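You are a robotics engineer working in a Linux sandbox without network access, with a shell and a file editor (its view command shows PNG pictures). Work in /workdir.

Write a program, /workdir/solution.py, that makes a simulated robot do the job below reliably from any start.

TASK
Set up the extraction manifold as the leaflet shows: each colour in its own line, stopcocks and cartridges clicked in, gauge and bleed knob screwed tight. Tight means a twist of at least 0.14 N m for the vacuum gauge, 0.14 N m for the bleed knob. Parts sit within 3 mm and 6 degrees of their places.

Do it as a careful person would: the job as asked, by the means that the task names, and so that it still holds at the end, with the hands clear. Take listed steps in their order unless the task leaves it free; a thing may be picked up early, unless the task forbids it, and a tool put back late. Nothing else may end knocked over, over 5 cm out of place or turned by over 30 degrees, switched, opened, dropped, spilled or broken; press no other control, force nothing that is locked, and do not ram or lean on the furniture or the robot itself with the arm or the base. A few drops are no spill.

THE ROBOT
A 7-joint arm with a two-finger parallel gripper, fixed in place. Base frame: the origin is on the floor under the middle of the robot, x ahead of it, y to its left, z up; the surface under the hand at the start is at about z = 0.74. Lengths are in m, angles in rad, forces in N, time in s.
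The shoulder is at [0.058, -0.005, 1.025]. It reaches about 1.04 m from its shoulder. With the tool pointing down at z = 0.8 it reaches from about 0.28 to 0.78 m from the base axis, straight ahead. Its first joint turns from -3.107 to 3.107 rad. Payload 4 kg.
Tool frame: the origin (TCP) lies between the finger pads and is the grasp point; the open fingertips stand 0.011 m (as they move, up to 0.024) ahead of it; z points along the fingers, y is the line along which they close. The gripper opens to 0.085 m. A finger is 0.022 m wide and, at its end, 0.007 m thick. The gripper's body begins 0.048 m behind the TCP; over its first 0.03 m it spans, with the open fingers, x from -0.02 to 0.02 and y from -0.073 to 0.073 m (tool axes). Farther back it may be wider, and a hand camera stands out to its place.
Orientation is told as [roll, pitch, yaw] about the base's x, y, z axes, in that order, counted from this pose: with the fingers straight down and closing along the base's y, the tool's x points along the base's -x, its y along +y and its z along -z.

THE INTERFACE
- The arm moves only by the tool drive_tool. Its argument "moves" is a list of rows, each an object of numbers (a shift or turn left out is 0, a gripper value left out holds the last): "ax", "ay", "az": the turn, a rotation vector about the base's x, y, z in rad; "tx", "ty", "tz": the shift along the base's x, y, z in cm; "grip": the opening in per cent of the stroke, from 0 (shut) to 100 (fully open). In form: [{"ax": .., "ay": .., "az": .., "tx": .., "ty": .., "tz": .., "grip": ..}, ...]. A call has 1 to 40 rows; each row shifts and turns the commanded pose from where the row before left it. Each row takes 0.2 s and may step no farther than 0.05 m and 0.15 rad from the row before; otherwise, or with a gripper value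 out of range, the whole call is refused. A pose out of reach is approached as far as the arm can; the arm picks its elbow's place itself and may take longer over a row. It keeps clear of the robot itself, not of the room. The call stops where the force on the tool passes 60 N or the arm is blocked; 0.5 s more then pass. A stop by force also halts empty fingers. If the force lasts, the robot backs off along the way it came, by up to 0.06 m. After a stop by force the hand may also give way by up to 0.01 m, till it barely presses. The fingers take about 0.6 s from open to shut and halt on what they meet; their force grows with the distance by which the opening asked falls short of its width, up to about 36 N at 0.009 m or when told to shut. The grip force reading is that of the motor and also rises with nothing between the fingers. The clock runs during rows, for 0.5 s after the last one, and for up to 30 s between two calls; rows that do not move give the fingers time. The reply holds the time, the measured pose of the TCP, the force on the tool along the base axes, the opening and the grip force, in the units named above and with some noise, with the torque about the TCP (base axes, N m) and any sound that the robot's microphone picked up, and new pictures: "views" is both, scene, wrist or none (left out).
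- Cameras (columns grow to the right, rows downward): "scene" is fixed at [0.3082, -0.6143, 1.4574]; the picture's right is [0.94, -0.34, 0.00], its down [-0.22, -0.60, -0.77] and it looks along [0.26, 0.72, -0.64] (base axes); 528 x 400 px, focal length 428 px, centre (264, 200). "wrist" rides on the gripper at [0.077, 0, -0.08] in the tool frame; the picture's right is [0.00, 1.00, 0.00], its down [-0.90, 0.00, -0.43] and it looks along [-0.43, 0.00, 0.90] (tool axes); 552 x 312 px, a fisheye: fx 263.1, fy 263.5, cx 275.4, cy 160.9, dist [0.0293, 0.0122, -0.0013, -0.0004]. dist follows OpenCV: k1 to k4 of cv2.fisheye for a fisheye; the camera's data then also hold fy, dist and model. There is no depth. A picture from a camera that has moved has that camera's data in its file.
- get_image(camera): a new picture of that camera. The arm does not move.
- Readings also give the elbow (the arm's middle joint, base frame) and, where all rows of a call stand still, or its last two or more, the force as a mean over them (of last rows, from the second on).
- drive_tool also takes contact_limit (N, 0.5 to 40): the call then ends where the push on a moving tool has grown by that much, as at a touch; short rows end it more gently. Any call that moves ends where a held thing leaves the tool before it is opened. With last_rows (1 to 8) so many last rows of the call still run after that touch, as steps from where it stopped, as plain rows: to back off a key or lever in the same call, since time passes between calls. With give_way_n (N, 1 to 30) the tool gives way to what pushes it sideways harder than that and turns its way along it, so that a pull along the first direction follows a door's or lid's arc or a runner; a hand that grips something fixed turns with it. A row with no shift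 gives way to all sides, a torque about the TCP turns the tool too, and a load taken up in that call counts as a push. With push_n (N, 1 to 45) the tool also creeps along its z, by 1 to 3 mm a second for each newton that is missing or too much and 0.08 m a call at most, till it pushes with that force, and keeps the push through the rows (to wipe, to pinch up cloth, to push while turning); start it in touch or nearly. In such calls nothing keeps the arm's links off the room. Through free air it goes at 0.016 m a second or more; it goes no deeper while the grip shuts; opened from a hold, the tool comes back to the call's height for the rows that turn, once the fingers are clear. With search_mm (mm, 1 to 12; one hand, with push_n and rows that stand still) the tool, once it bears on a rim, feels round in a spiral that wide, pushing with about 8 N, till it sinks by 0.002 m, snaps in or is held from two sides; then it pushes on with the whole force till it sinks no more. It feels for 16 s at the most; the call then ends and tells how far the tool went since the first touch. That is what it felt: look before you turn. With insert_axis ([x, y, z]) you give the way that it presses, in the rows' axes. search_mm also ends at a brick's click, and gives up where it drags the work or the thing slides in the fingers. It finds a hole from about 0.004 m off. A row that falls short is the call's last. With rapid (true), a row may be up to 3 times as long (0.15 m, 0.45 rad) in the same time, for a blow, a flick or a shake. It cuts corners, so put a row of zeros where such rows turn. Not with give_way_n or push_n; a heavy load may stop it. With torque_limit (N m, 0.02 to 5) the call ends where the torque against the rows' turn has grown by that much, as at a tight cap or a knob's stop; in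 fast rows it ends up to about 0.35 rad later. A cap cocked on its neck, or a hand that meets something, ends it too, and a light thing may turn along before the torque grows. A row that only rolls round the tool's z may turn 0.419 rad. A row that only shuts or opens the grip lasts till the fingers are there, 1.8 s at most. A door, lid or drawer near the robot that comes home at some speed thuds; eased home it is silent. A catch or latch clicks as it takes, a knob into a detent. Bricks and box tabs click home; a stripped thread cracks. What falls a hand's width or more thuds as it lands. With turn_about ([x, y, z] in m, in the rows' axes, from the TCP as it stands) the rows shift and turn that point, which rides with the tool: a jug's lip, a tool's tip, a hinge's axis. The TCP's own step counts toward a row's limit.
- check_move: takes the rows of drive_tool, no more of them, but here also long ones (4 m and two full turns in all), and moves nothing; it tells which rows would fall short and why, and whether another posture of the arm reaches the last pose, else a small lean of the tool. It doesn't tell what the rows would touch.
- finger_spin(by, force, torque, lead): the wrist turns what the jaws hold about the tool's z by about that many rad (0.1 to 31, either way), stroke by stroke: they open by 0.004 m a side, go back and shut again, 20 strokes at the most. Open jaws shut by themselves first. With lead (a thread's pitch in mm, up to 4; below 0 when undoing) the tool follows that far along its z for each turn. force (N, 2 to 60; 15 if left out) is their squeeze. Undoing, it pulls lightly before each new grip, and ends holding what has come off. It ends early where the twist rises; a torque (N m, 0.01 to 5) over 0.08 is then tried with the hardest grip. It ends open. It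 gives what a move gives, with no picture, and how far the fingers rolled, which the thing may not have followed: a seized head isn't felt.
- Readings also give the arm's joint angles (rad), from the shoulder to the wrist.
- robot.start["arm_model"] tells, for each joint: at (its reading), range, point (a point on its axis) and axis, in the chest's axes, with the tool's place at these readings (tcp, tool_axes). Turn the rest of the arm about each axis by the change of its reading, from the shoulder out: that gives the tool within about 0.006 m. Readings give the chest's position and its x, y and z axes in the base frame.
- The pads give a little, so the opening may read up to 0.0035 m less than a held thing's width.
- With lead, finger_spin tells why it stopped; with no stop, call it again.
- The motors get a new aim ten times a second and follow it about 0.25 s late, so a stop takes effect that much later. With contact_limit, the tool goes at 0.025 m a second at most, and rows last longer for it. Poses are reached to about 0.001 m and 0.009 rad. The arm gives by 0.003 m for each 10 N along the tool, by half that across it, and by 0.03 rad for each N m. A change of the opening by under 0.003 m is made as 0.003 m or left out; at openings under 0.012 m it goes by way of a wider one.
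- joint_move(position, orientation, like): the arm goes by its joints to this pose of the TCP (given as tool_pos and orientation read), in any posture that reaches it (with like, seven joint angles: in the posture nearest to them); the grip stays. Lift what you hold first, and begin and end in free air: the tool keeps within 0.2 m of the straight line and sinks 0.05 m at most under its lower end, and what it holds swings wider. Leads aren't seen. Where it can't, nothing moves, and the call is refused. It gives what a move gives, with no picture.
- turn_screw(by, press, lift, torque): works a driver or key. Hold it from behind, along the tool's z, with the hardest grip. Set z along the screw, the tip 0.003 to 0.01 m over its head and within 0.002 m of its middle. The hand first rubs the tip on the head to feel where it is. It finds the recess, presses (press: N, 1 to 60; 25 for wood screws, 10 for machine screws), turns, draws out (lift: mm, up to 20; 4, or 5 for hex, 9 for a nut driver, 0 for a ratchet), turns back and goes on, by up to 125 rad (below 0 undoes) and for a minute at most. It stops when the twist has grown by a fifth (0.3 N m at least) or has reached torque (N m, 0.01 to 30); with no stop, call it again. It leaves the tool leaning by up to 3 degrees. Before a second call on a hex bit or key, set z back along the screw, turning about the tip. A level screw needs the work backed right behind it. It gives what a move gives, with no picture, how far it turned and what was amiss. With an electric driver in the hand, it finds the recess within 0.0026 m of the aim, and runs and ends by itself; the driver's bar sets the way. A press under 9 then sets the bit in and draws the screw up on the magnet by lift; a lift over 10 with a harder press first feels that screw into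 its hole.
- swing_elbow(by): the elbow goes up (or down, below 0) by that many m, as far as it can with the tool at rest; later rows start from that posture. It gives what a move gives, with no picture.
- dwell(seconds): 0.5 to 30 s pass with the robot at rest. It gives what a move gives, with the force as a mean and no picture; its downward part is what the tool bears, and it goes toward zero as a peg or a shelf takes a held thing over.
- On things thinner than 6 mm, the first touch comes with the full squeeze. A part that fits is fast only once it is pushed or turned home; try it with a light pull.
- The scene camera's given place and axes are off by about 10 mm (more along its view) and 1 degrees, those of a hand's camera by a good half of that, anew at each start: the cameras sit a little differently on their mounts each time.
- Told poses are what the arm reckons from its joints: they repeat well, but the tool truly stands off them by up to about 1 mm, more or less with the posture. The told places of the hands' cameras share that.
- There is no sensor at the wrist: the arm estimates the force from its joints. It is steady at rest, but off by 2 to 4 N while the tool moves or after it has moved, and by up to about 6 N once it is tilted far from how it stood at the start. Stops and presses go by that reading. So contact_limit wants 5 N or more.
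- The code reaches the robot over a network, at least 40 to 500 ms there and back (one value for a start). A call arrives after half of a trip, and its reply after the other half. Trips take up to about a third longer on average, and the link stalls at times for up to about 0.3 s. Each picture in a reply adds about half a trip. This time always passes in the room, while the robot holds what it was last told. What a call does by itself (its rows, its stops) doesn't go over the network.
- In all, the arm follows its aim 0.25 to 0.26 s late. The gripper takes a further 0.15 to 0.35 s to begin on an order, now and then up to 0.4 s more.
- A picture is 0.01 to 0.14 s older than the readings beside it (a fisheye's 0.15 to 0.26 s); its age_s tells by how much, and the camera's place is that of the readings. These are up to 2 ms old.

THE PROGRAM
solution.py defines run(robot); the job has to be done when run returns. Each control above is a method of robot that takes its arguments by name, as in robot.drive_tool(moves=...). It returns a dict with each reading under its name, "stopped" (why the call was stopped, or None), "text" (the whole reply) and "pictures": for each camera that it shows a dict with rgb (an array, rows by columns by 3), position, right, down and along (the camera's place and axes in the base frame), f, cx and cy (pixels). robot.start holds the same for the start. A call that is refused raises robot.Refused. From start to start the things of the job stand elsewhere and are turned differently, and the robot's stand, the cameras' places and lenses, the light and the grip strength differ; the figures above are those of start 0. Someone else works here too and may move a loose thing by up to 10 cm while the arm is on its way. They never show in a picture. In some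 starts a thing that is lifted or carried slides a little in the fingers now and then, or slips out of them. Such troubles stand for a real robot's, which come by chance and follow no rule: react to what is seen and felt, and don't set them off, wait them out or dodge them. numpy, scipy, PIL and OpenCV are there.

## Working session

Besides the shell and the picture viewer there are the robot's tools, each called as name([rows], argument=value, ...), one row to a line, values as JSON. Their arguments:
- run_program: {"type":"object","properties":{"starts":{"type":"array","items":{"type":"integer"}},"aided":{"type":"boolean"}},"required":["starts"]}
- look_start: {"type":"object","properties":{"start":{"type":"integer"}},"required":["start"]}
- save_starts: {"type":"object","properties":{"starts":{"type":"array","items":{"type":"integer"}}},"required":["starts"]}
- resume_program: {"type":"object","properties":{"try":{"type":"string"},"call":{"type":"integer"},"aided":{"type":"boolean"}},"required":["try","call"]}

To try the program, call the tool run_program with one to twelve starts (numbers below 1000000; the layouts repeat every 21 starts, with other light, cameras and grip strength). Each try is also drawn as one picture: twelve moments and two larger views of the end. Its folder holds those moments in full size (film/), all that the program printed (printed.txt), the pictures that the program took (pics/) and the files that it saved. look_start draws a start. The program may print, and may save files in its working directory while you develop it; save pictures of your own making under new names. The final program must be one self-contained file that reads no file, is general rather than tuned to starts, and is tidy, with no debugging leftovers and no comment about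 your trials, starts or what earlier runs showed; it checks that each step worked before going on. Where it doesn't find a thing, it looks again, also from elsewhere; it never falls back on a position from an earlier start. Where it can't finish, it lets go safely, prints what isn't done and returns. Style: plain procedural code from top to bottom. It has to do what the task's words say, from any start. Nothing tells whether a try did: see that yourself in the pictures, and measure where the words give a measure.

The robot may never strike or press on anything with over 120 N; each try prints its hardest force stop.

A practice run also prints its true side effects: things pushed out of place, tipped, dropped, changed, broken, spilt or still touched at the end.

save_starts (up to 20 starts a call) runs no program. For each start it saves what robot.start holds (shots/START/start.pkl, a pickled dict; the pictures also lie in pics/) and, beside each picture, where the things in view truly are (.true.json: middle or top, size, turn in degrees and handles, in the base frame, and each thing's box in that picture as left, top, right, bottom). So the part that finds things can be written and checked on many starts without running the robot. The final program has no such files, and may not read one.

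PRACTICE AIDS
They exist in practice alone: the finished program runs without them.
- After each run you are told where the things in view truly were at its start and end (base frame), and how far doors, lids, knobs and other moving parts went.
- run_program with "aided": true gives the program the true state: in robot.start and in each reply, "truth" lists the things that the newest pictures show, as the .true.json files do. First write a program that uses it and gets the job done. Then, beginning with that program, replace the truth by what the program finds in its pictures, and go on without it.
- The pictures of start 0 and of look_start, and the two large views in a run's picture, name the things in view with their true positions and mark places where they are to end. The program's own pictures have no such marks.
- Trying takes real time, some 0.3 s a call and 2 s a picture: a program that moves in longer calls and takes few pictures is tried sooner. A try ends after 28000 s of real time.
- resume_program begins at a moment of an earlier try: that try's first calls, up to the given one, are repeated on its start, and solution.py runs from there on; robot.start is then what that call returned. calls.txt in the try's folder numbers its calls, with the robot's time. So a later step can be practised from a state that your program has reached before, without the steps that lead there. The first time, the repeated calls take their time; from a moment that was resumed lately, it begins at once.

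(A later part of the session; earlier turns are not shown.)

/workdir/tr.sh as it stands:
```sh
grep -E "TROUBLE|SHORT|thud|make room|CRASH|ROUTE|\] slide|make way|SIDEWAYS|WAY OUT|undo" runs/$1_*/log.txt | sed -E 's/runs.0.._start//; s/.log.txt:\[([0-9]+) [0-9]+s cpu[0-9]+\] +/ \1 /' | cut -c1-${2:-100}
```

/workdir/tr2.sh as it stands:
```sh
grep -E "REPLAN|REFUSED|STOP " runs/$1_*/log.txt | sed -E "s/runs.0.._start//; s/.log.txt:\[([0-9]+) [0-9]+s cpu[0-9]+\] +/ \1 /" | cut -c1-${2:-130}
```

run_program(starts=[3024,3026,3027,3028,3029,3030,3031,3032,3034,3035,3036,3043], aided=true)

```text
start 3024: the program ran to its end; ended at 2375 s after 899 calls; force stops 0; side effects: none; picture: runs/065_start3024/film.png
truly, at the start (base frame, m): glass vacuum chamber middle [0.71, 0.253, 0.794], turned -5.0 degrees; tube carrier middle [0.412, 0.443, 0.783], turned 34.0 degrees; chamber lid middle [0.4, 0.221, 0.76], turned -104.0 degrees; collection tube middle [0.609, 0.431, 0.784], turned -91.0 degrees; sample cup middle [0.482, -0.249, 0.764], turned -78.0 degrees; collection tube middle [0.611, 0.523, 0.784], turned -91.0 degrees; sample cup middle [0.357, -0.059, 0.764], turned -176.0 degrees; collection tube middle [0.608, 0.385, 0.784], turned -91.0 degrees; sample cup middle [0.507, 0.013, 0.764], turned 62.0 degrees; collection tube middle [0.61, 0.477, 0.784], turned -91.0 degrees; sample cup middle [0.597, -0.285, 0.764], turned 108.0 degrees; stopcock middle [0.662, -0.04, 0.746], turned -13.0 degrees; sorbent cartridge middle [0.56, 0.386, 0.779], turned -91.0 degrees; stopcock middle [0.599, 0.015, 0.746], turned 122.0 degrees; sorbent cartridge middle [0.561, 0.432, 0.779], turned -91.0 degrees; stopcock middle [0.615, -0.225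, 0.746], turned -94.0 degrees
truly, at the end (base frame, m): glass vacuum chamber middle [0.57, 0.181, 0.794], turned 56.0 degrees; tube carrier middle [0.56, 0.149, 0.794], turned 56.0 degrees; chamber lid middle [0.56, 0.15, 0.861], turned 56.0 degrees; collection tube middle [0.52, 0.089, 0.797], turned -93.0 degrees; sample cup middle [0.578, 0.176, 0.969], turned -21.0 degrees; collection tube middle [0.542, 0.121, 0.797], turned -124.0 degrees; sample cup middle [0.601, 0.211, 0.969], turned -120.0 degrees; collection tube middle [0.577, 0.175, 0.797], turned -64.0 degrees; sample cup middle [0.543, 0.124, 0.969], turned -137.0 degrees; collection tube middle [0.6, 0.208, 0.797], turned -79.0 degrees; sample cup middle [0.519, 0.09, 0.969], turned 93.0 degrees; stopcock middle [0.523, 0.088, 0.879], turned 56.0 degrees; sorbent cartridge middle [0.52, 0.09, 0.924], turned -137.0 degrees; stopcock middle [0.545, 0.121, 0.879], turned 56.0 degrees; sorbent cartridge middle [0.543, 0.124, 0.924], turned -110.0 degrees; stopcock middle [0.581, 0.175, 0.879], turned 56.0 degrees
The manifold is set up.

start 3026: the program ran to its end; ended at 2076 s after 778 calls; force stops 0; side effects: none; picture: runs/065_start3026/film.png
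truly, at the start (base frame, m): glass vacuum chamber middle [0.637, 0.107, 0.794], turned -91.0 degrees; tube carrier middle [0.449, 0.374, 0.783], turned -165.0 degrees; chamber lid middle [0.437, 0.128, 0.76], turned -177.0 degrees; collection tube middle [0.677, 0.361, 0.784], turned -102.0 degrees; sample cup middle [0.432, -0.022, 0.764], turned 119.0 degrees; collection tube middle [0.696, 0.451, 0.784], turned -102.0 degrees; sample cup middle [0.485, -0.269, 0.764], turned -14.0 degrees; collection tube middle [0.668, 0.316, 0.784], turned -102.0 degrees; sample cup middle [0.711, -0.341, 0.764], turned -29.0 degrees; collection tube middle [0.687, 0.406, 0.784], turned -102.0 degrees; sample cup middle [0.541, -0.362, 0.764], turned -110.0 degrees; stopcock middle [0.597, -0.09, 0.746], turned -176.0 degrees; sorbent cartridge middle [0.621, 0.325, 0.779], turned -102.0 degrees; stopcock middle [0.5, -0.214, 0.746], turned 149.0 degrees; sorbent cartridge middle [0.63, 0.37, 0.779], turned -102.0 degrees; stopcock middle [0.713, -0.243, 0.746], turned -35.0 degrees
truly, at the end (base frame, m): glass vacuum chamber middle [0.637, 0.107, 0.794], turned -91.0 degrees; tube carrier middle [0.63, 0.137, 0.794], turned -91.0 degrees; chamber lid middle [0.629, 0.138, 0.861], turned -91.0 degrees; sample cup middle [0.63, 0.17, 0.969], turned -167.0 degrees; sample cup middle [0.628, 0.066, 0.969], turned 105.0 degrees; sample cup middle [0.63, 0.21, 0.969], turned 0.0 degrees; sample cup middle [0.629, 0.105, 0.969], turned -66.0 degrees; stopcock middle [0.626, 0.21, 0.879], turned -91.0 degrees; sorbent cartridge middle [0.63, 0.21, 0.924], turned -120.0 degrees; stopcock middle [0.626, 0.17, 0.879], turned -91.0 degrees; sorbent cartridge middle [0.63, 0.17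, 0.924], turned -75.0 degrees; stopcock middle [0.625, 0.106, 0.879], turned -91.0 degrees; sorbent cartridge middle [0.629, 0.106, 0.924], turned -91.0 degrees; stopcock middle [0.625, 0.066, 0.879], turned -91.0 degrees; sorbent cartridge middle [0.628, 0.066, 0.924], turned -121.0 degrees; vacuum gauge middle [0.659, -0.022, 0.836], turned -18.0 degrees
The manifold is set up.

start 3027: the program ran to its end; ended at 2395 s after 845 calls; force stops 0; side effects: none; picture: runs/065_start3027/film.png
truly, at the start (base frame, m): glass vacuum chamber middle [0.66, 0.138, 0.794], turned 81.0 degrees; tube carrier middle [0.45, 0.391, 0.783], turned -143.0 degrees; chamber lid middle [0.445, 0.195, 0.76], turned 9.0 degrees; collection tube middle [0.663, 0.405, 0.784], turned -118.0 degrees; sample cup middle [0.418, -0.25, 0.764], turned 25.0 degrees; collection tube middle [0.705, 0.487, 0.784], turned -118.0 degrees; sample cup middle [0.536, 0.041, 0.764], turned 56.0 degrees; collection tube middle [0.641, 0.364, 0.784], turned -118.0 degrees; sample cup middle [0.722, -0.242, 0.764], turned -118.0 degrees; collection tube middle [0.684, 0.446, 0.784], turned -118.0 degrees; sample cup middle [0.405, 0.088, 0.764], turned 61.0 degrees; stopcock middle [0.541, -0.156, 0.746], turned -150.0 degrees; sorbent cartridge middle [0.599, 0.387, 0.779], turned -118.0 degrees; stopcock middle [0.745, -0.149, 0.746], turned -25.0 degrees; sorbent cartridge middle [0.62, 0.427, 0.779], turned -118.0 degrees; stopcock middle [0.562, -0.206, 0.746], turned 145.0 degrees
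truly, at the end (base frame, m): glass vacuum chamber middle [0.633, 0.125, 0.794], turned 89.0 degrees; tube carrier middle [0.64, 0.093, 0.794], turned 89.0 degrees; chamber lid middle [0.641, 0.093, 0.861], turned 89.0 degrees; sample cup middle [0.64, 0.126, 0.969], turned 69.0 degrees; sample cup middle [0.641, 0.02, 0.969], turned -116.0 degrees; sample cup middle [0.64, 0.061, 0.969], turned -29.0 degrees; sample cup middle [0.642, 0.166, 0.969], turned 135.0 degrees; stopcock middle [0.643, 0.021, 0.879], turned 89.0 degrees; sorbent cartridge middle [0.64, 0.021, 0.924], turned -150.0 degrees; stopcock middle [0.643, 0.061, 0.879], turned 89.0 degrees; sorbent cartridge middle [0.64, 0.061, 0.924], turned -75.0 degrees; stopcock middle [0.645, 0.125, 0.879], turned 88.0 degrees; sorbent cartridge middle [0.641, 0.125, 0.924], turned -152.0 degrees; stopcock middle [0.646, 0.165, 0.879], turned 88.0 degrees; sorbent cartridge middle [0.642, 0.165, 0.924], turned -78.0 degrees; vacuum gauge middle [0.613, 0.254, 0.836], turned 140.0 degrees
The manifold is set up.

start 3028: the program ran to its end; ended at 2236 s after 817 calls; force stops 0; side effects: none; picture: runs/065_start3028/film.png
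truly, at the start (base frame, m): glass vacuum chamber middle [0.656, 0.146, 0.794], turned -82.0 degrees; tube carrier middle [0.422, 0.274, 0.783], turned -179.0 degrees; chamber lid middle [0.437, 0.12, 0.76], turned 157.0 degrees; collection tube middle [0.57, 0.419, 0.784], turned -88.0 degrees; sample cup middle [0.731, -0.202, 0.764], turned -35.0 degrees; collection tube middle [0.566, 0.511, 0.784], turned -88.0 degrees; sample cup middle [0.456, -0.039, 0.764], turned 49.0 degrees; collection tube middle [0.572, 0.373, 0.784], turned -88.0 degrees; sample cup middle [0.544, -0.065, 0.764], turned -40.0 degrees; collection tube middle [0.568, 0.465, 0.784], turned -88.0 degrees; sample cup middle [0.544, -0.166, 0.764], turned -130.0 degrees; stopcock middle [0.625, -0.281, 0.746], turned 29.0 degrees; sorbent cartridge middle [0.524, 0.371, 0.779], turned -88.0 degrees; stopcock middle [0.501, -0.109, 0.746], turned 26.0 degrees; sorbent cartridge middle [0.522, 0.417, 0.779], turned -88.0 degrees; stopcock middle [0.56, -0.316, 0.746], turned -143.0 degrees
truly, at the end (base frame, m): glass vacuum chamber middle [0.656, 0.146, 0.794], turned -82.0 degrees; tube carrier middle [0.642, 0.175, 0.794], turned -81.0 degrees; chamber lid middle [0.643, 0.176, 0.861], turned -81.0 degrees; sample cup middle [0.648, 0.144, 0.969], turned -11.0 degrees; sample cup middle [0.654, 0.105, 0.969], turned 133.0 degrees; sample cup middle [0.637, 0.208, 0.969], turned 74.0 degrees; sample cup middle [0.632, 0.247, 0.969], turned -91.0 degrees; stopcock middle [0.628, 0.246, 0.879], turned -81.0 degrees; sorbent cartridge middle [0.632, 0.247, 0.924], turned -125.0 degrees; stopcock middle [0.634, 0.207, 0.879], turned -81.0 degrees; sorbent cartridge middle [0.638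, 0.208, 0.924], turned -80.0 degrees; stopcock middle [0.644, 0.144, 0.879], turned -81.0 degrees; sorbent cartridge middle [0.648, 0.144, 0.924], turned -21.0 degrees; stopcock middle [0.65, 0.104, 0.879], turned -82.0 degrees; sorbent cartridge middle [0.654, 0.105, 0.924], turned 173.0 degrees; vacuum gauge middle [0.698, 0.022, 0.836], turned -26.0 degrees
The manifold is set up.

start 3029: the program ran to its end; ended at 2331 s after 891 calls; force stops 0; side effects: none; picture: runs/065_start3029/film.png
truly, at the start (base frame, m): glass vacuum chamber middle [0.609, 0.083, 0.794], turned 85.0 degrees; tube carrier middle [0.426, 0.342, 0.783], turned 135.0 degrees; chamber lid middle [0.35, 0.096, 0.76], turned -103.0 degrees; collection tube middle [0.694, 0.357, 0.784], turned -77.0 degrees; sample cup middle [0.487, -0.114, 0.764], turned -179.0 degrees; collection tube middle [0.674, 0.447, 0.784], turned -77.0 degrees; sample cup middle [0.646, -0.375, 0.764], turned 21.0 degrees; collection tube middle [0.704, 0.312, 0.784], turned -77.0 degrees; sample cup middle [0.687, -0.248, 0.754], turned -65.0 degrees; collection tube middle [0.684, 0.402, 0.784], turned -77.0 degrees; sample cup middle [0.488, -0.274, 0.764], turned 106.0 degrees; stopcock middle [0.461, -0.189, 0.746], turned -66.0 degrees; sorbent cartridge middle [0.657, 0.302, 0.779], turned -77.0 degrees; stopcock middle [0.421, -0.084, 0.75], turned 85.0 degrees; sorbent cartridge middle [0.647, 0.347, 0.779], turned -77.0 degrees; stopcock middle [0.379, -0.076, 0.75], turned 124.0 degrees
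truly, at the end (base frame, m): glass vacuum chamber middle [0.609, 0.083, 0.794], turned 85.0 degrees; tube carrier middle [0.614, 0.05, 0.794], turned 85.0 degrees; chamber lid middle [0.614, 0.05, 0.861], turned 85.0 degrees; sample cup middle [0.618, 0.082, 0.969], turned -153.0 degrees; sample cup middle [0.607, -0.022, 0.969], turned 75.0 degrees; sample cup middle [0.62, 0.123, 0.969], turned -118.0 degrees; sample cup middle [0.612, 0.019, 0.969], turned -154.0 degrees; stopcock middle [0.611, -0.022, 0.879], turned 84.0 degrees; sorbent cartridge middle [0.608, -0.022, 0.924], turned -142.0 degrees; stopcock middle [0.615, 0.018, 0.879], turned 85.0 degrees; sorbent cartridge middle [0.612, 0.018, 0.924], turned -95.0 degrees; stopcock middle [0.621, 0.082, 0.879], turned 86.0 degrees; sorbent cartridge middle [0.617, 0.082, 0.924], turned -138.0 degrees; stopcock middle [0.624, 0.122, 0.879], turned 85.0 degrees; sorbent cartridge middle [0.621, 0.122, 0.924], turned -35.0 degrees; vacuum gauge middle [0.598, 0.213, 0.836], turned -50.0 degrees
The manifold is set up.

start 3030: the program ran to its end; ended at 2703 s after 963 calls; force stops 0; side effects: none; picture: runs/065_start3030/film.png
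truly, at the start (base frame, m): glass vacuum chamber middle [0.727, 0.208, 0.794], turned -10.0 degrees; tube carrier middle [0.393, 0.429, 0.783], turned 15.0 degrees; chamber lid middle [0.497, 0.212, 0.76], turned -89.0 degrees; collection tube middle [0.655, 0.408, 0.784], turned -113.0 degrees; sample cup middle [0.505, -0.063, 0.764], turned -179.0 degrees; collection tube middle [0.691, 0.493, 0.784], turned -113.0 degrees; sample cup middle [0.464, -0.131, 0.764], turned 134.0 degrees; collection tube middle [0.637, 0.366, 0.784], turned -113.0 degrees; sample cup middle [0.439, -0.272, 0.764], turned -144.0 degrees; collection tube middle [0.673, 0.45, 0.784], turned -113.0 degrees; sample cup middle [0.64, -0.322, 0.764], turned 133.0 degrees; stopcock middle [0.358, 0.12, 0.746], turned -125.0 degrees; sorbent cartridge middle [0.593, 0.385, 0.779], turned -113.0 degrees; stopcock middle [0.596, -0.312, 0.746], turned -28.0 degrees; sorbent cartridge middle [0.611, 0.427, 0.779], turned -113.0 degrees; stopcock middle [0.652, 0.029, 0.746], turned 139.0 degrees
truly, at the end (base frame, m): glass vacuum chamber middle [0.574, 0.201, 0.794], turned -12.0 degrees; tube carrier middle [0.54, 0.2, 0.794], turned -12.0 degrees; chamber lid middle [0.54, 0.198, 0.861], turned -12.0 degrees; sample cup middle [0.509, 0.204, 0.969], turned -177.0 degrees; sample cup middle [0.612, 0.183, 0.969], turned 137.0 degrees; sample cup middle [0.572, 0.191, 0.969], turned -95.0 degrees; sample cup middle [0.47, 0.214, 0.969], turned -149.0 degrees; stopcock middle [0.469, 0.21, 0.879], turned -13.0 degrees; sorbent cartridge middle [0.47, 0.213, 0.924], turned -118.0 degrees; stopcock middle [0.508, 0.201, 0.879], turned -13.0 degrees; sorbent cartridge middle [0.509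, 0.204, 0.924], turned -160.0 degrees; stopcock middle [0.571, 0.188, 0.879], turned -12.0 degrees; sorbent cartridge middle [0.572, 0.191, 0.924], turned -118.0 degrees; stopcock middle [0.61, 0.179, 0.879], turned -13.0 degrees; sorbent cartridge middle [0.611, 0.183, 0.924], turned -161.0 degrees; vacuum gauge middle [0.704, 0.196, 0.836], turned 13.0 degrees
The manifold is set up.

start 3031: the program ran to its end; ended at 2173 s after 802 calls; force stops 0; side effects: none; picture: runs/065_start3031/film.png
truly, at the start (base frame, m): glass vacuum chamber middle [0.597, 0.188, 0.794], turned 82.0 degrees; tube carrier middle [0.399, 0.443, 0.783], turned 7.0 degrees; chamber lid middle [0.45, 0.21, 0.76], turned -90.0 degrees; collection tube middle [0.607, 0.437, 0.784], turned -116.0 degrees; sample cup middle [0.326, -0.047, 0.764], turned 17.0 degrees; collection tube middle [0.648, 0.52, 0.784], turned -116.0 degrees; sample cup middle [0.486, -0.18, 0.764], turned -123.0 degrees; collection tube middle [0.587, 0.396, 0.784], turned -116.0 degrees; sample cup middle [0.514, -0.054, 0.764], turned 66.0 degrees; collection tube middle [0.628, 0.478, 0.784], turned -116.0 degrees; sample cup middle [0.675, -0.081, 0.764], turned 108.0 degrees; stopcock middle [0.549, -0.006, 0.746], turned -133.0 degrees; sorbent cartridge middle [0.544, 0.417, 0.779], turned -116.0 degrees; stopcock middle [0.471, -0.103, 0.746], turned 47.0 degrees; sorbent cartridge middle [0.564, 0.458, 0.779], turned -116.0 degrees; stopcock middle [0.396, 0.052, 0.746], turned 27.0 degrees
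truly, at the end (base frame, m): glass vacuum chamber middle [0.592, 0.178, 0.794], turned 97.0 degrees; tube carrier middle [0.604, 0.147, 0.794], turned 97.0 degrees; chamber lid middle [0.605, 0.149, 0.861], turned 97.0 degrees; sample cup middle [0.596, 0.221, 0.969], turned 129.0 degrees; sample cup middle [0.602, 0.181, 0.969], turned -71.0 degrees; sample cup middle [0.614, 0.077, 0.969], turned 73.0 degrees; sample cup middle [0.609, 0.117, 0.969], turned 99.0 degrees; stopcock middle [0.617, 0.078, 0.879], turned 97.0 degrees; sorbent cartridge middle [0.614, 0.078, 0.924], turned -158.0 degrees; stopcock middle [0.612, 0.118, 0.879], turned 97.0 degrees; sorbent cartridge middle [0.609, 0.117, 0.924], turned -83.0 degrees; stopcock middle [0.605, 0.181, 0.879], turned 97.0 degrees; sorbent cartridge middle [0.602, 0.181, 0.924], turned -143.0 degrees; stopcock middle [0.6, 0.221, 0.879], turned 97.0 degrees; sorbent cartridge middle [0.596, 0.221, 0.924], turned -83.0 degrees; vacuum gauge middle [0.553, 0.303, 0.836], turned -114.0 degrees
The manifold is set up.

start 3032: the program ran to its end; ended at 2284 s after 834 calls; force stops 0; side effects: none; picture: runs/065_start3032/film.png
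truly, at the start (base frame, m): glass vacuum chamber middle [0.644, 0.093, 0.794], turned -91.0 degrees; tube carrier middle [0.474, 0.397, 0.783], turned 142.0 degrees; chamber lid middle [0.421, 0.158, 0.76], turned 45.0 degrees; collection tube middle [0.704, 0.342, 0.784], turned -94.0 degrees; sample cup middle [0.612, -0.379, 0.764], turned -128.0 degrees; collection tube middle [0.711, 0.434, 0.784], turned -94.0 degrees; sample cup middle [0.713, -0.371, 0.764], turned 43.0 degrees; collection tube middle [0.7, 0.296, 0.784], turned -94.0 degrees; sample cup middle [0.509, -0.019, 0.764], turned 16.0 degrees; collection tube middle [0.708, 0.388, 0.784], turned -94.0 degrees; sample cup middle [0.401, -0.221, 0.764], turned 78.0 degrees; stopcock middle [0.655, -0.317, 0.746], turned 64.0 degrees; sorbent cartridge middle [0.653, 0.3, 0.779], turned -94.0 degrees; stopcock middle [0.698, -0.284, 0.746], turned -156.0 degrees; sorbent cartridge middle [0.656, 0.346, 0.779], turned -94.0 degrees; stopcock middle [0.674, -0.107, 0.746], turned -151.0 degrees
truly, at the end (base frame, m): glass vacuum chamber middle [0.644, 0.105, 0.794], turned -92.0 degrees; tube carrier middle [0.637, 0.138, 0.794], turned -92.0 degrees; chamber lid middle [0.637, 0.137, 0.861], turned -92.0 degrees; sample cup middle [0.636, 0.065, 0.969], turned -39.0 degrees; sample cup middle [0.638, 0.168, 0.969], turned 147.0 degrees; sample cup middle [0.641, 0.209, 0.969], turned 88.0 degrees; sample cup middle [0.638, 0.105, 0.969], turned 106.0 degrees; stopcock middle [0.636, 0.209, 0.879], turned -92.0 degrees; sorbent cartridge middle [0.64, 0.209, 0.924], turned -152.0 degrees; stopcock middle [0.635, 0.169, 0.879], turned -92.0 degrees; sorbent cartridge middle [0.638, 0.169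, 0.924], turned -79.0 degrees; stopcock middle [0.633, 0.105, 0.879], turned -92.0 degrees; sorbent cartridge middle [0.637, 0.105, 0.924], turned -136.0 degrees; stopcock middle [0.631, 0.065, 0.879], turned -92.0 degrees; sorbent cartridge middle [0.635, 0.065, 0.924], turned -62.0 degrees; vacuum gauge middle [0.663, -0.024, 0.836], turned -71.0 degrees
The manifold is set up.

start 3034: the program ran to its end; ended at 2348 s after 887 calls; force stops 0; side effects: none; picture: runs/065_start3034/film.png
truly, at the start (base frame, m): glass vacuum chamber middle [0.578, 0.138, 0.794], turned -91.0 degrees; tube carrier middle [0.463, 0.468, 0.783], turned 60.0 degrees; chamber lid middle [0.449, 0.225, 0.76], turned -91.0 degrees; collection tube middle [0.674, 0.409, 0.784], turned -88.0 degrees; sample cup middle [0.475, -0.239, 0.764], turned 13.0 degrees; collection tube middle [0.671, 0.501, 0.784], turned -88.0 degrees; sample cup middle [0.617, -0.011, 0.754], turned -180.0 degrees; collection tube middle [0.675, 0.363, 0.784], turned -88.0 degrees; sample cup middle [0.471, -0.173, 0.764], turned -90.0 degrees; collection tube middle [0.672, 0.455, 0.784], turned -88.0 degrees; sample cup middle [0.504, -0.087, 0.764], turned 128.0 degrees; stopcock middle [0.341, 0.078, 0.746], turned -148.0 degrees; sorbent cartridge middle [0.627, 0.362, 0.779], turned -88.0 degrees; stopcock middle [0.495, -0.315, 0.746], turned -149.0 degrees; sorbent cartridge middle [0.626, 0.408, 0.779], turned -88.0 degrees; stopcock middle [0.672, 0.063, 0.746], turned 101.0 degrees
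truly, at the end (base frame, m): glass vacuum chamber middle [0.568, 0.119, 0.794], turned -103.0 degrees; tube carrier middle [0.566, 0.152, 0.794], turned -104.0 degrees; chamber lid middle [0.567, 0.152, 0.861], turned -103.0 degrees; sample cup middle [0.56, 0.121, 0.969], turned 60.0 degrees; sample cup middle [0.551, 0.082, 0.969], turned -84.0 degrees; sample cup middle [0.575, 0.184, 0.969], turned 52.0 degrees; collection tube middle [0.548, 0.082, 0.797], turned -49.0 degrees; sample cup middle [0.583, 0.222, 0.969], turned -126.0 degrees; stopcock middle [0.579, 0.223, 0.879], turned -103.0 degrees; sorbent cartridge middle [0.583, 0.222, 0.924], turned -117.0 degrees; stopcock middle [0.57, 0.184, 0.879], turned -103.0 degrees; sorbent cartridge middle [0.574, 0.184, 0.924], turned -89.0 degrees; stopcock middle [0.556, 0.122, 0.879], turned -103.0 degrees; sorbent cartridge middle [0.56, 0.121, 0.924], turned -152.0 degrees; stopcock middle [0.547, 0.083, 0.879], turned -103.0 degrees; sorbent cartridge middle [0.551, 0.082, 0.924], turned -90.0 degrees
The manifold is set up.

start 3035: the program ran to its end; ended at 2114 s after 820 calls; force stops 0; side effects: none; picture: runs/065_start3035/film.png
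truly, at the start (base frame, m): glass vacuum chamber middle [0.589, 0.078, 0.794], turned -90.0 degrees; tube carrier middle [0.417, 0.364, 0.783], turned 75.0 degrees; chamber lid middle [0.372, 0.105, 0.76], turned -105.0 degrees; collection tube middle [0.625, 0.339, 0.784], turned -65.0 degrees; sample cup middle [0.37, -0.197, 0.764], turned 39.0 degrees; collection tube middle [0.585, 0.422, 0.784], turned -65.0 degrees; sample cup middle [0.499, -0.091, 0.764], turned 172.0 degrees; collection tube middle [0.644, 0.297, 0.784], turned -65.0 degrees; sample cup middle [0.665, -0.226, 0.764], turned 60.0 degrees; collection tube middle [0.605, 0.38, 0.784], turned -65.0 degrees; sample cup middle [0.621, -0.093, 0.764], turned -156.0 degrees; stopcock middle [0.5, 0.08, 0.746], turned 102.0 degrees; sorbent cartridge middle [0.601, 0.276, 0.779], turned -65.0 degrees; stopcock middle [0.677, -0.042, 0.746], turned -154.0 degrees; sorbent cartridge middle [0.581, 0.318, 0.779], turned -65.0 degrees; stopcock middle [0.448, -0.197, 0.746], turned 77.0 degrees
truly, at the end (base frame, m): glass vacuum chamber middle [0.568, 0.078, 0.794], turned -96.0 degrees; tube carrier middle [0.561, 0.109, 0.794], turned -96.0 degrees; chamber lid middle [0.563, 0.109, 0.861], turned -96.0 degrees; sample cup middle [0.555, 0.036, 0.969], turned 138.0 degrees; sample cup middle [0.561, 0.078, 0.969], turned -63.0 degrees; sample cup middle [0.567, 0.141, 0.969], turned 174.0 degrees; collection tube middle [0.553, 0.037, 0.797], turned -6.0 degrees; sample cup middle [0.572, 0.181, 0.969], turned -72.0 degrees; stopcock middle [0.567, 0.181, 0.879], turned -97.0 degrees; sorbent cartridge middle [0.571, 0.181, 0.924], turned -128.0 degrees; stopcock middle [0.563, 0.141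, 0.879], turned -97.0 degrees; sorbent cartridge middle [0.567, 0.141, 0.924], turned -83.0 degrees; stopcock middle [0.556, 0.078, 0.879], turned -97.0 degrees; sorbent cartridge middle [0.56, 0.077, 0.924], turned -128.0 degrees; stopcock middle [0.552, 0.038, 0.879], turned -96.0 degrees; sorbent cartridge middle [0.555, 0.037, 0.924], turned -39.0 degrees
The manifold is set up.

start 3036: the program ran to its end; ended at 2330 s after 877 calls; force stops 0; side effects: none; picture: runs/065_start3036/film.png
truly, at the start (base frame, m): glass vacuum chamber middle [0.571, 0.087, 0.794], turned -87.0 degrees; tube carrier middle [0.388, 0.322, 0.783], turned -175.0 degrees; chamber lid middle [0.394, 0.138, 0.76], turned -106.0 degrees; collection tube middle [0.645, 0.336, 0.784], turned -84.0 degrees; sample cup middle [0.406, -0.2, 0.764], turned 138.0 degrees; collection tube middle [0.636, 0.428, 0.784], turned -84.0 degrees; sample cup middle [0.69, -0.212, 0.764], turned 96.0 degrees; collection tube middle [0.65, 0.291, 0.784], turned -84.0 degrees; sample cup middle [0.632, -0.33, 0.764], turned -104.0 degrees; collection tube middle [0.641, 0.382, 0.784], turned -84.0 degrees; sample cup middle [0.383, -0.312, 0.764], turned 156.0 degrees; stopcock middle [0.523, -0.257, 0.746], turned -150.0 degrees; sorbent cartridge middle [0.602, 0.286, 0.779], turned -84.0 degrees; stopcock middle [0.694, -0.089, 0.746], turned 36.0 degrees; sorbent cartridge middle [0.597, 0.332, 0.779], turned -84.0 degrees; stopcock middle [0.484, -0.268, 0.746], turned 55.0 degrees
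truly, at the end (base frame, m): glass vacuum chamber middle [0.571, 0.087, 0.794], turned -87.0 degrees; tube carrier middle [0.561, 0.118, 0.794], turned -87.0 degrees; chamber lid middle [0.561, 0.118, 0.861], turned -87.0 degrees; sample cup middle [0.566, 0.046, 0.969], turned -114.0 degrees; sample cup middle [0.558, 0.19, 0.969], turned -126.0 degrees; sample cup middle [0.559, 0.151, 0.969], turned 18.0 degrees; sample cup middle [0.565, 0.087, 0.969], turned -157.0 degrees; stopcock middle [0.553, 0.19, 0.879], turned -87.0 degrees; sorbent cartridge middle [0.557, 0.191, 0.924], turned -117.0 degrees; stopcock middle [0.556, 0.15, 0.879], turned -87.0 degrees; sorbent cartridge middle [0.559, 0.151, 0.924], turned -72.0 degrees; stopcock middle [0.559, 0.086, 0.879], turned -87.0 degrees; sorbent cartridge middle [0.563, 0.087, 0.924], turned -132.0 degrees; stopcock middle [0.561, 0.046, 0.879], turned -86.0 degrees; sorbent cartridge middle [0.565, 0.046, 0.924], turned -42.0 degrees; vacuum gauge middle [0.6, -0.041, 0.836], turned 44.0 degrees
The manifold is set up.

start 3043: the program ran to its end; ended at 2429 s after 864 calls; force stops 0; side effects: none; picture: runs/065_start3043/film.png
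truly, at the start (base frame, m): glass vacuum chamber middle [0.619, 0.036, 0.794], turned -91.0 degrees; tube carrier middle [0.784, 0.293, 0.783], turned 101.0 degrees; chamber lid middle [0.385, 0.065, 0.76], turned 176.0 degrees; collection tube middle [0.578, 0.312, 0.784], turned -71.0 degrees; sample cup middle [0.669, -0.194, 0.77], turned 48.0 degrees; collection tube middle [0.548, 0.399, 0.784], turned -71.0 degrees; sample cup middle [0.327, -0.327, 0.764], turned -94.0 degrees; collection tube middle [0.593, 0.269, 0.784], turned -71.0 degrees; sample cup middle [0.514, -0.235, 0.764], turned 121.0 degrees; collection tube middle [0.563, 0.356, 0.784], turned -71.0 degrees; sample cup middle [0.494, -0.293, 0.764], turned 51.0 degrees; stopcock middle [0.346, -0.062, 0.746], turned 152.0 degrees; sorbent cartridge middle [0.548, 0.253, 0.779], turned -71.0 degrees; stopcock middle [0.453, -0.215, 0.746], turned 114.0 degrees; sorbent cartridge middle [0.533, 0.296, 0.779], turned -71.0 degrees; stopcock middle [0.491, -0.056, 0.746], turned 61.0 degrees
truly, at the end (base frame, m): glass vacuum chamber middle [0.619, 0.036, 0.794], turned -91.0 degrees; tube carrier middle [0.611, 0.067, 0.794], turned -91.0 degrees; chamber lid middle [0.61, 0.068, 0.861], turned -91.0 degrees; sample cup middle [0.611, -0.005, 0.969], turned -73.0 degrees; sample cup middle [0.61, 0.037, 0.969], turned -49.0 degrees; sample cup middle [0.611, 0.101, 0.969], turned -120.0 degrees; sample cup middle [0.612, 0.14, 0.969], turned 118.0 degrees; stopcock middle [0.608, 0.14, 0.879], turned -91.0 degrees; sorbent cartridge middle [0.611, 0.14, 0.924], turned -136.0 degrees; stopcock middle [0.607, 0.101, 0.879], turned -92.0 degrees; sorbent cartridge middle [0.611, 0.1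, 0.924], turned -75.0 degrees; stopcock middle [0.607, 0.037, 0.879], turned -92.0 degrees; sorbent cartridge middle [0.61, 0.037, 0.924], turned -29.0 degrees; stopcock middle [0.606, -0.004, 0.879], turned -90.0 degrees; sorbent cartridge middle [0.61, -0.004, 0.924], turned -169.0 degrees; vacuum gauge middle [0.64, -0.093, 0.836], turned 114.0 degrees
The manifold is set up.
```

```bash
cd /workdir; sh tr.sh 065 110 | grep -v "room early\| slide \|make way"; sh tr2.sh 065
```

```text
3024 264 HEARD ['heard: thud']
3024 264 TROUBLE ('lid',) it slipped out of the fingers
3024 588 TROUBLE ('stopcock', 3) it slipped out of the fingers
3027 691 TROUBLE ('cup', 0) it slipped out of the fingers
3030 361 ROUTE margin -0.008
3030 646 TROUBLE ('stopcock', 3) it slipped out of the fingers
3034 79 WAY OUT [ 0.   -0.02  0.  ]
3034 570 TROUBLE ('stopcock', 3) it slipped out of the fingers
3036 136 TROUBLE ('carrier',) it slipped out of the fingers
3043 281 HEARD ['heard: thud']
3043 281 TROUBLE ('bleed knob',) it slipped out of the fingers
3024 264 STOP stopped in row 8: the held thing left the tool; the commanded pose is now the measured one [0.9, 0.1, -0.1]
3024 588 STOP the held thing left the tool; the commanded pose is now the measured one [0.8, 0.4, 0.4]
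3024 800 REPLAN [-0.34  0.3  -0.02  1.72 -0.43  1.13  1.68] [-0.38  0.31 -0.09  1.72 -0.6   1.08  1.98]
3026 16 REFUSED [0.37 0.12 1.03] [ 0.58 -0.19 -0.02  2.16  0.34  0.82 -0.79] [ 0.37 -0.11  1.03] [-0.57 -0.21  0.    2.18 -0.33  0
3026 17 REFUSED [0.37 0.   1.02] [ 0.01 -0.2   0.    2.17  0.01  0.82 -0.02] [ 0.37 -0.11  1.03] [-0.57 -0.21  0.    2.18 -0.33  0
3026 17 REFUSED [0.37 0.   1.02] [ 0.01 -0.2   0.    2.17  0.01  0.82 -0.02] [ 0.37 -0.05  1.03] [-0.28 -0.2  -0.01  2.17 -0.16  0
3026 18 REFUSED [ 0.37 -0.03  1.02] [-0.15 -0.2   0.01  2.17 -0.09  0.81  0.21] [ 0.37 -0.05  1.03] [-0.28 -0.2  -0.01  2.17 -0.16
3026 19 REFUSED [ 0.37 -0.04  1.03] [-0.22 -0.2   0.01  2.17 -0.13  0.82  0.29] [ 0.37 -0.05  1.03] [-0.28 -0.2  -0.01  2.17 -0.16
3026 20 REFUSED [ 0.37 -0.05  1.03] [-0.22 -0.2   0.04  2.18 -0.13  0.81  0.34] [ 0.37 -0.11  1.03] [-0.57 -0.21  0.    2.18 -0.33
3026 20 REFUSED [ 0.37 -0.05  1.03] [-0.22 -0.2   0.04  2.18 -0.13  0.81  0.34] [ 0.37 -0.09  1.03] [-0.46 -0.2  -0.    2.18 -0.26
3026 20 REFUSED [ 0.37 -0.05  1.03] [-0.22 -0.2   0.04  2.18 -0.13  0.81  0.34] [ 0.37 -0.07  1.03] [-0.4  -0.2  -0.    2.18 -0.23
3026 20 REFUSED [ 0.37 -0.05  1.03] [-0.22 -0.2   0.04  2.18 -0.13  0.81  0.34] [ 0.37 -0.06  1.03] [-0.34 -0.2  -0.    2.18 -0.19
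3026 21 REFUSED [ 0.37 -0.06  1.03] [-0.23 -0.2   0.1   2.17 -0.17  0.82  0.42] [ 0.37 -0.07  1.03] [-0.4  -0.2  -0.    2.18 -0.23
3026 22 REFUSED [ 0.37 -0.07  1.03] [-0.23 -0.21  0.13  2.18 -0.17  0.8   0.46] [ 0.37 -0.09  1.03] [-0.46 -0.2  -0.    2.18 -0.26
3026 23 REFUSED [ 0.37 -0.09  1.03] [-0.24 -0.21  0.18  2.19 -0.2   0.79  0.53] [ 0.37 -0.11  1.03] [-0.57 -0.21  0.    2.18 -0.33
3026 23 REFUSED [ 0.37 -0.09  1.03] [-0.24 -0.21  0.18  2.19 -0.2   0.79  0.53] [ 0.37 -0.1   1.03] [-0.51 -0.2  -0.    2.18 -0.29
3026 24 REFUSED [ 0.37 -0.1   1.03] [-0.24 -0.21  0.21  2.18 -0.2   0.8   0.57] [ 0.37 -0.11  1.03] [-0.57 -0.21  0.    2.18 -0.33
3027 668 REPLAN [-0.49  0.49 -0.05  2.11 -1.13  0.75  2.31] [-0.54  0.49 -0.11  2.11 -1.37  0.68  2.65]
3027 691 STOP stopped in row 3: the held thing left the tool; the commanded pose is now the measured one [1.8, -1.9, -0.7]
3027 724 STOP stopped in row 1: the held thing left the tool; the commanded pose is now the measured one [1.9, -1.6, 0.4]
3029 16 REFUSED [0.37 0.13 1.03] [ 0.6  -0.18 -0.02  2.16  0.34  0.82 -0.81] [ 0.37 -0.1   1.03] [-0.54 -0.22  0.    2.19 -0.31  0
3029 17 REFUSED [0.37 0.01 1.02] [ 0.04 -0.2  -0.    2.17  0.02  0.82 -0.05] [ 0.37 -0.1   1.03] [-0.54 -0.22  0.    2.19 -0.31  0
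3029 18 REFUSED [ 0.37 -0.04  1.03] [-0.25 -0.2   0.    2.17 -0.14  0.82  0.33] [ 0.37 -0.1   1.03] [-0.54 -0.22  0.    2.19 -0.31
3029 18 REFUSED [ 0.37 -0.04  1.03] [-0.25 -0.2   0.    2.17 -0.14  0.82  0.33] [ 0.37 -0.08  1.03] [-0.43 -0.21 -0.    2.18 -0.25
3029 18 REFUSED [ 0.37 -0.04  1.03] [-0.25 -0.2   0.    2.17 -0.14  0.82  0.33] [ 0.37 -0.07  1.03] [-0.37 -0.21 -0.    2.18 -0.21
3029 18 REFUSED [ 0.37 -0.04  1.03] [-0.25 -0.2   0.    2.17 -0.14  0.82  0.33] [ 0.37 -0.06  1.03] [-0.31 -0.21 -0.    2.18 -0.18
3029 19 REFUSED [ 0.37 -0.06  1.03] [-0.25 -0.21  0.05  2.19 -0.17  0.8   0.4 ] [ 0.37 -0.07  1.03] [-0.37 -0.21 -0.    2.18 -0.21
3029 20 REFUSED [ 0.37 -0.07  1.03] [-0.26 -0.22  0.09  2.18 -0.18  0.81  0.45] [ 0.37 -0.08  1.03] [-0.43 -0.21 -0.    2.18 -0.25
3029 21 REFUSED [ 0.37 -0.08  1.03] [-0.26 -0.22  0.12  2.19 -0.19  0.8   0.5 ] [ 0.37 -0.1   1.03] [-0.54 -0.22  0.    2.19 -0.31
3029 21 REFUSED [ 0.37 -0.08  1.03] [-0.26 -0.22  0.12  2.19 -0.19  0.8   0.5 ] [ 0.37 -0.09  1.03] [-0.48 -0.21 -0.    2.18 -0.28
3029 22 REFUSED [ 0.37 -0.09  1.03] [-0.27 -0.22  0.17  2.19 -0.21  0.79  0.56] [ 0.37 -0.1   1.03] [-0.54 -0.22  0.    2.19 -0.31
3029 108 REPLAN [-0.8   0.42 -0.17  1.98  0.87  0.47  1.78] [-0.41  0.43  0.35  1.99  1.29  0.16  1.24]
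3031 127 REPLAN [-0.84  0.62  0.15  1.72 -1.03  1.09  2.18] [-0.88  0.62  0.1   1.72 -1.2   1.05  2.49]
3032 16 REFUSED [0.37 0.14 1.03] [ 0.62 -0.17 -0.03  2.15  0.36  0.83 -0.86] [ 0.37 -0.1   1.03] [-0.51 -0.23  0.    2.19 -0.3   0
3032 17 REFUSED [0.37 0.02 1.02] [ 0.06 -0.2  -0.01  2.17  0.04  0.81 -0.09] [ 0.37 -0.1   1.03] [-0.51 -0.23  0.    2.19 -0.3   0
3032 18 REFUSED [ 0.37 -0.04  1.03] [-0.23 -0.21 -0.01  2.19 -0.13  0.81  0.29] [ 0.37 -0.1   1.03] [-0.51 -0.23  0.    2.19 -0.3 
3032 18 REFUSED [ 0.37 -0.04  1.03] [-0.23 -0.21 -0.01  2.19 -0.13  0.81  0.29] [ 0.37 -0.07  1.03] [-0.39 -0.22 -0.    2.19 -0.23
3032 19 REFUSED [ 0.37 -0.06  1.03] [-0.33 -0.22  0.01  2.19 -0.19  0.81  0.44] [ 0.37 -0.07  1.03] [-0.39 -0.22 -0.    2.19 -0.23
3032 20 REFUSED [ 0.37 -0.07  1.03] [-0.33 -0.22  0.06  2.19 -0.21  0.79  0.5 ] [ 0.37 -0.1   1.03] [-0.51 -0.23  0.    2.19 -0.3 
3032 20 REFUSED [ 0.37 -0.07  1.03] [-0.33 -0.22  0.06  2.19 -0.21  0.79  0.5 ] [ 0.37 -0.08  1.03] [-0.45 -0.22 -0.    2.19 -0.26
3032 21 REFUSED [ 0.37 -0.08  1.03] [-0.33 -0.23  0.09  2.19 -0.22  0.8   0.55] [ 0.37 -0.1   1.03] [-0.51 -0.23  0.    2.19 -0.3 
3034 570 STOP stopped in row 3: the held thing left the tool; the commanded pose is now the measured one [0.6, 1.6, 1.7]
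3035 42 REPLAN [ 1.89  0.61  0.69  2.47  0.95  0.62 -2.69] [ 1.83  0.61  0.62  2.46  1.15  0.53 -3.05]
3035 43 REPLAN [ 1.67  0.42  0.38  2.44  0.98  0.89 -2.71] [ 1.89  0.49  0.69  2.44  0.95  0.71 -2.69]
3035 67 REPLAN [ 0.78  0.43  0.04  2.15  1.08  0.79 -2.31] [ 0.84  0.44  0.12  2.15  1.4   0.68 -2.77]
3035 81 STOP stopped in row 1: the held thing left the tool; the commanded pose is now the measured one [-2.4, 0.3, 3.0]
3036 16 REFUSED [0.37 0.13 1.03] [ 0.61 -0.17 -0.03  2.15  0.35  0.82 -0.83] [ 0.37 -0.1   1.03] [-0.53 -0.22  0.    2.19 -0.31  0
3036 17 REFUSED [0.37 0.01 1.02] [ 0.05 -0.2   0.    2.17  0.02  0.81 -0.05] [ 0.37 -0.1   1.03] [-0.53 -0.22  0.    2.19 -0.31  0
3036 18 REFUSED [ 0.37 -0.04  1.03] [-0.24 -0.21  0.    2.18 -0.14  0.81  0.32] [ 0.37 -0.1   1.03] [-0.53 -0.22  0.    2.19 -0.31
3036 18 REFUSED [ 0.37 -0.04  1.03] [-0.24 -0.21  0.    2.18 -0.14  0.81  0.32] [ 0.37 -0.08  1.03] [-0.42 -0.21 -0.    2.18 -0.24
3036 18 REFUSED [ 0.37 -0.04  1.03] [-0.24 -0.21  0.    2.18 -0.14  0.81  0.32] [ 0.37 -0.06  1.03] [-0.36 -0.21 -0.    2.18 -0.21
3036 18 REFUSED [ 0.37 -0.04  1.03] [-0.24 -0.21  0.    2.18 -0.14  0.81  0.32] [ 0.37 -0.05  1.03] [-0.3  -0.21 -0.01  2.18 -0.18
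3036 19 REFUSED [ 0.37 -0.05  1.03] [-0.24 -0.21  0.05  2.19 -0.16  0.8   0.38] [ 0.37 -0.06  1.03] [-0.36 -0.21 -0.    2.18 -0.21
3036 20 REFUSED [ 0.37 -0.07  1.03] [-0.25 -0.21  0.09  2.18 -0.17  0.81  0.42] [ 0.37 -0.08  1.03] [-0.42 -0.21 -0.    2.18 -0.24
3036 21 REFUSED [ 0.37 -0.08  1.03] [-0.25 -0.22  0.13  2.18 -0.19  0.8   0.49] [ 0.37 -0.1   1.03] [-0.53 -0.22  0.    2.19 -0.31
3036 21 REFUSED [ 0.37 -0.08  1.03] [-0.25 -0.22  0.13  2.18 -0.19  0.8   0.49] [ 0.37 -0.09  1.03] [-0.47 -0.22 -0.    2.19 -0.27
3036 22 REFUSED [ 0.37 -0.09  1.03] [-0.25 -0.23  0.18  2.2  -0.21  0.79  0.55] [ 0.37 -0.1   1.03] [-0.53 -0.22  0.    2.19 -0.31
3036 109 STOP stopped in row 1: the held thing left the tool; the commanded pose is now the measured one [-0.5, 1.6, 0.7]
3036 136 STOP stopped in row 4: the held thing left the tool; the commanded pose is now the measured one [-0.6, 0.7, 0.7]
3043 281 STOP stopped in row 6: the held thing left the tool; the commanded pose is now the measured one [-1.2, -1.8, 0.6]
3043 335 REFUSED [ 0.48 -0.39  0.84] [-1.22  0.93 -0.01  1.6  -1.15  1.1   2.44] [ 0.48 -0.38  0.84] [-1.04  0.8   0.    1.57 -0.8
```

```bash
cd /workdir && ls && wc -l src/*.py && python3 lg.py 065_start3027 715 730 | cut -c1-260 | head -60
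```

```text
ba0.py
bench.py
build.py
cam.py
ch12.npy
crop.py
dev.py
e1.py
ed.py
ex.py
exp.py
lg.py
lib0.py
lib1.py
m1.py
m2.py
m3.py
m4.py
m5.py
meas.py
mont.py
mos.py
mount12.npy
pa.py
par.sh
pb.py
pc.py
pd.py
pics
plan.py
runs
seq.py
shots
solution.py
src
src_030
src_034
src_037
src_038
src_042
src_050
src_064
src_065
start0
sv.py
t1.py
t10.py
t11.py
t12.py
t13.py
t14.py
t15.py
t16.py
t17.py
t18.py
t19.py
t2.py
t20.py
t21.py
t22.py
t23.py
t24.py
t25.py
t26.py
t27.py
t28.py
t29.py
t3.py
t30.py
t31.py
t32.py
t33.py
t34.py
t35.py
t36.py
t37.py
t38.py
t39.py
t4.py
t40.py
t41.py
t42.py
t43.py
t44.py
t45.py
t46.py
t47.py
t48.py
t49.py
t5.py
t50.py
t51.py
t52.py
t53.py
t54.py
t55.py
t56.py
t57.py
t58.py
t59.py
t6.py
t60.py
t61.py
t62.py
t63.py
t64.py
t65.py
t66.py
t67.py
t68.py
t69.py
t7.py
t8.py
t9.py
tr.sh
tr2.sh
tune.py
v
vf.py
x1.py
x2.py
zoom.py
  328 src/a_shapes.py
  157 src/b_vision.py
  249 src/c_search.py
  313 src/d_motion.py
  221 src/e_things.py
  679 src/f_job.py
   60 src/z_debug.py
 2007 total
715 confirm #195 cup0 0.57 d -0.8,-2.2,-10.3 r -23.1,10.2,-2.1 T:-0.9,-0.0,0.2 tilt64
715 confirm #196 cup0 0.47 d -0.2,-0.0,-0.1 r -0.2,0.1,0.3 T:-0.9,-0.1,0.2 tilt64
715 grip ('cup', 0) (514, True)
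720 recheck #197 cup0 0.57 d 0.1,0.3,0.1 r 0.0,-0.0,0.0 T:-0.8,0.2,0.3 tilt64
724 STOP stopped in row 1: the held thing left the tool; the commanded pose is now the measured one [1.9, -1.6, 0.4]
725 grasp cup0 gap 0.0409 force 36.700 off [0.18 2.35 7.4 ]
726 LOW 24 [0.   0.   0.08]
```

```bash
cd /workdir && python3 lg.py 065_start3035 74 86 | cut -c1-260 | head -50; echo ------; python3 lg.py 065_start3036 102 114 | cut -c1-260 | head -50
```

```text
76 recheck #39 stopcock0 0.65 d -0.4,-0.1,-0.4 r 0.0,0.0,0.0 T:0.5,0.1,0.7 -0.1deg tilt90
81 STOP stopped in row 1: the held thing left the tool; the commanded pose is now the measured one [-2.4, 0.3, 3.0]
81 grasp stopcock0 gap 0.0140 force 20.000 off [-0.97  0.38  2.78]
82 LOW 24 [0.   0.   0.08]
------
105 recheck #44 stopcock3 0.70 d -0.4,0.2,-0.4 r -0.0,-0.0,0.0 T:none
109 STOP stopped in row 1: the held thing left the tool; the commanded pose is now the measured one [-0.5, 1.6, 0.7]
109 grasp stopcock3 gap 0.0209 force 0.100 off [-0.33  0.15 -0.22]
110 LOW 23 [0.   0.   0.05]
```

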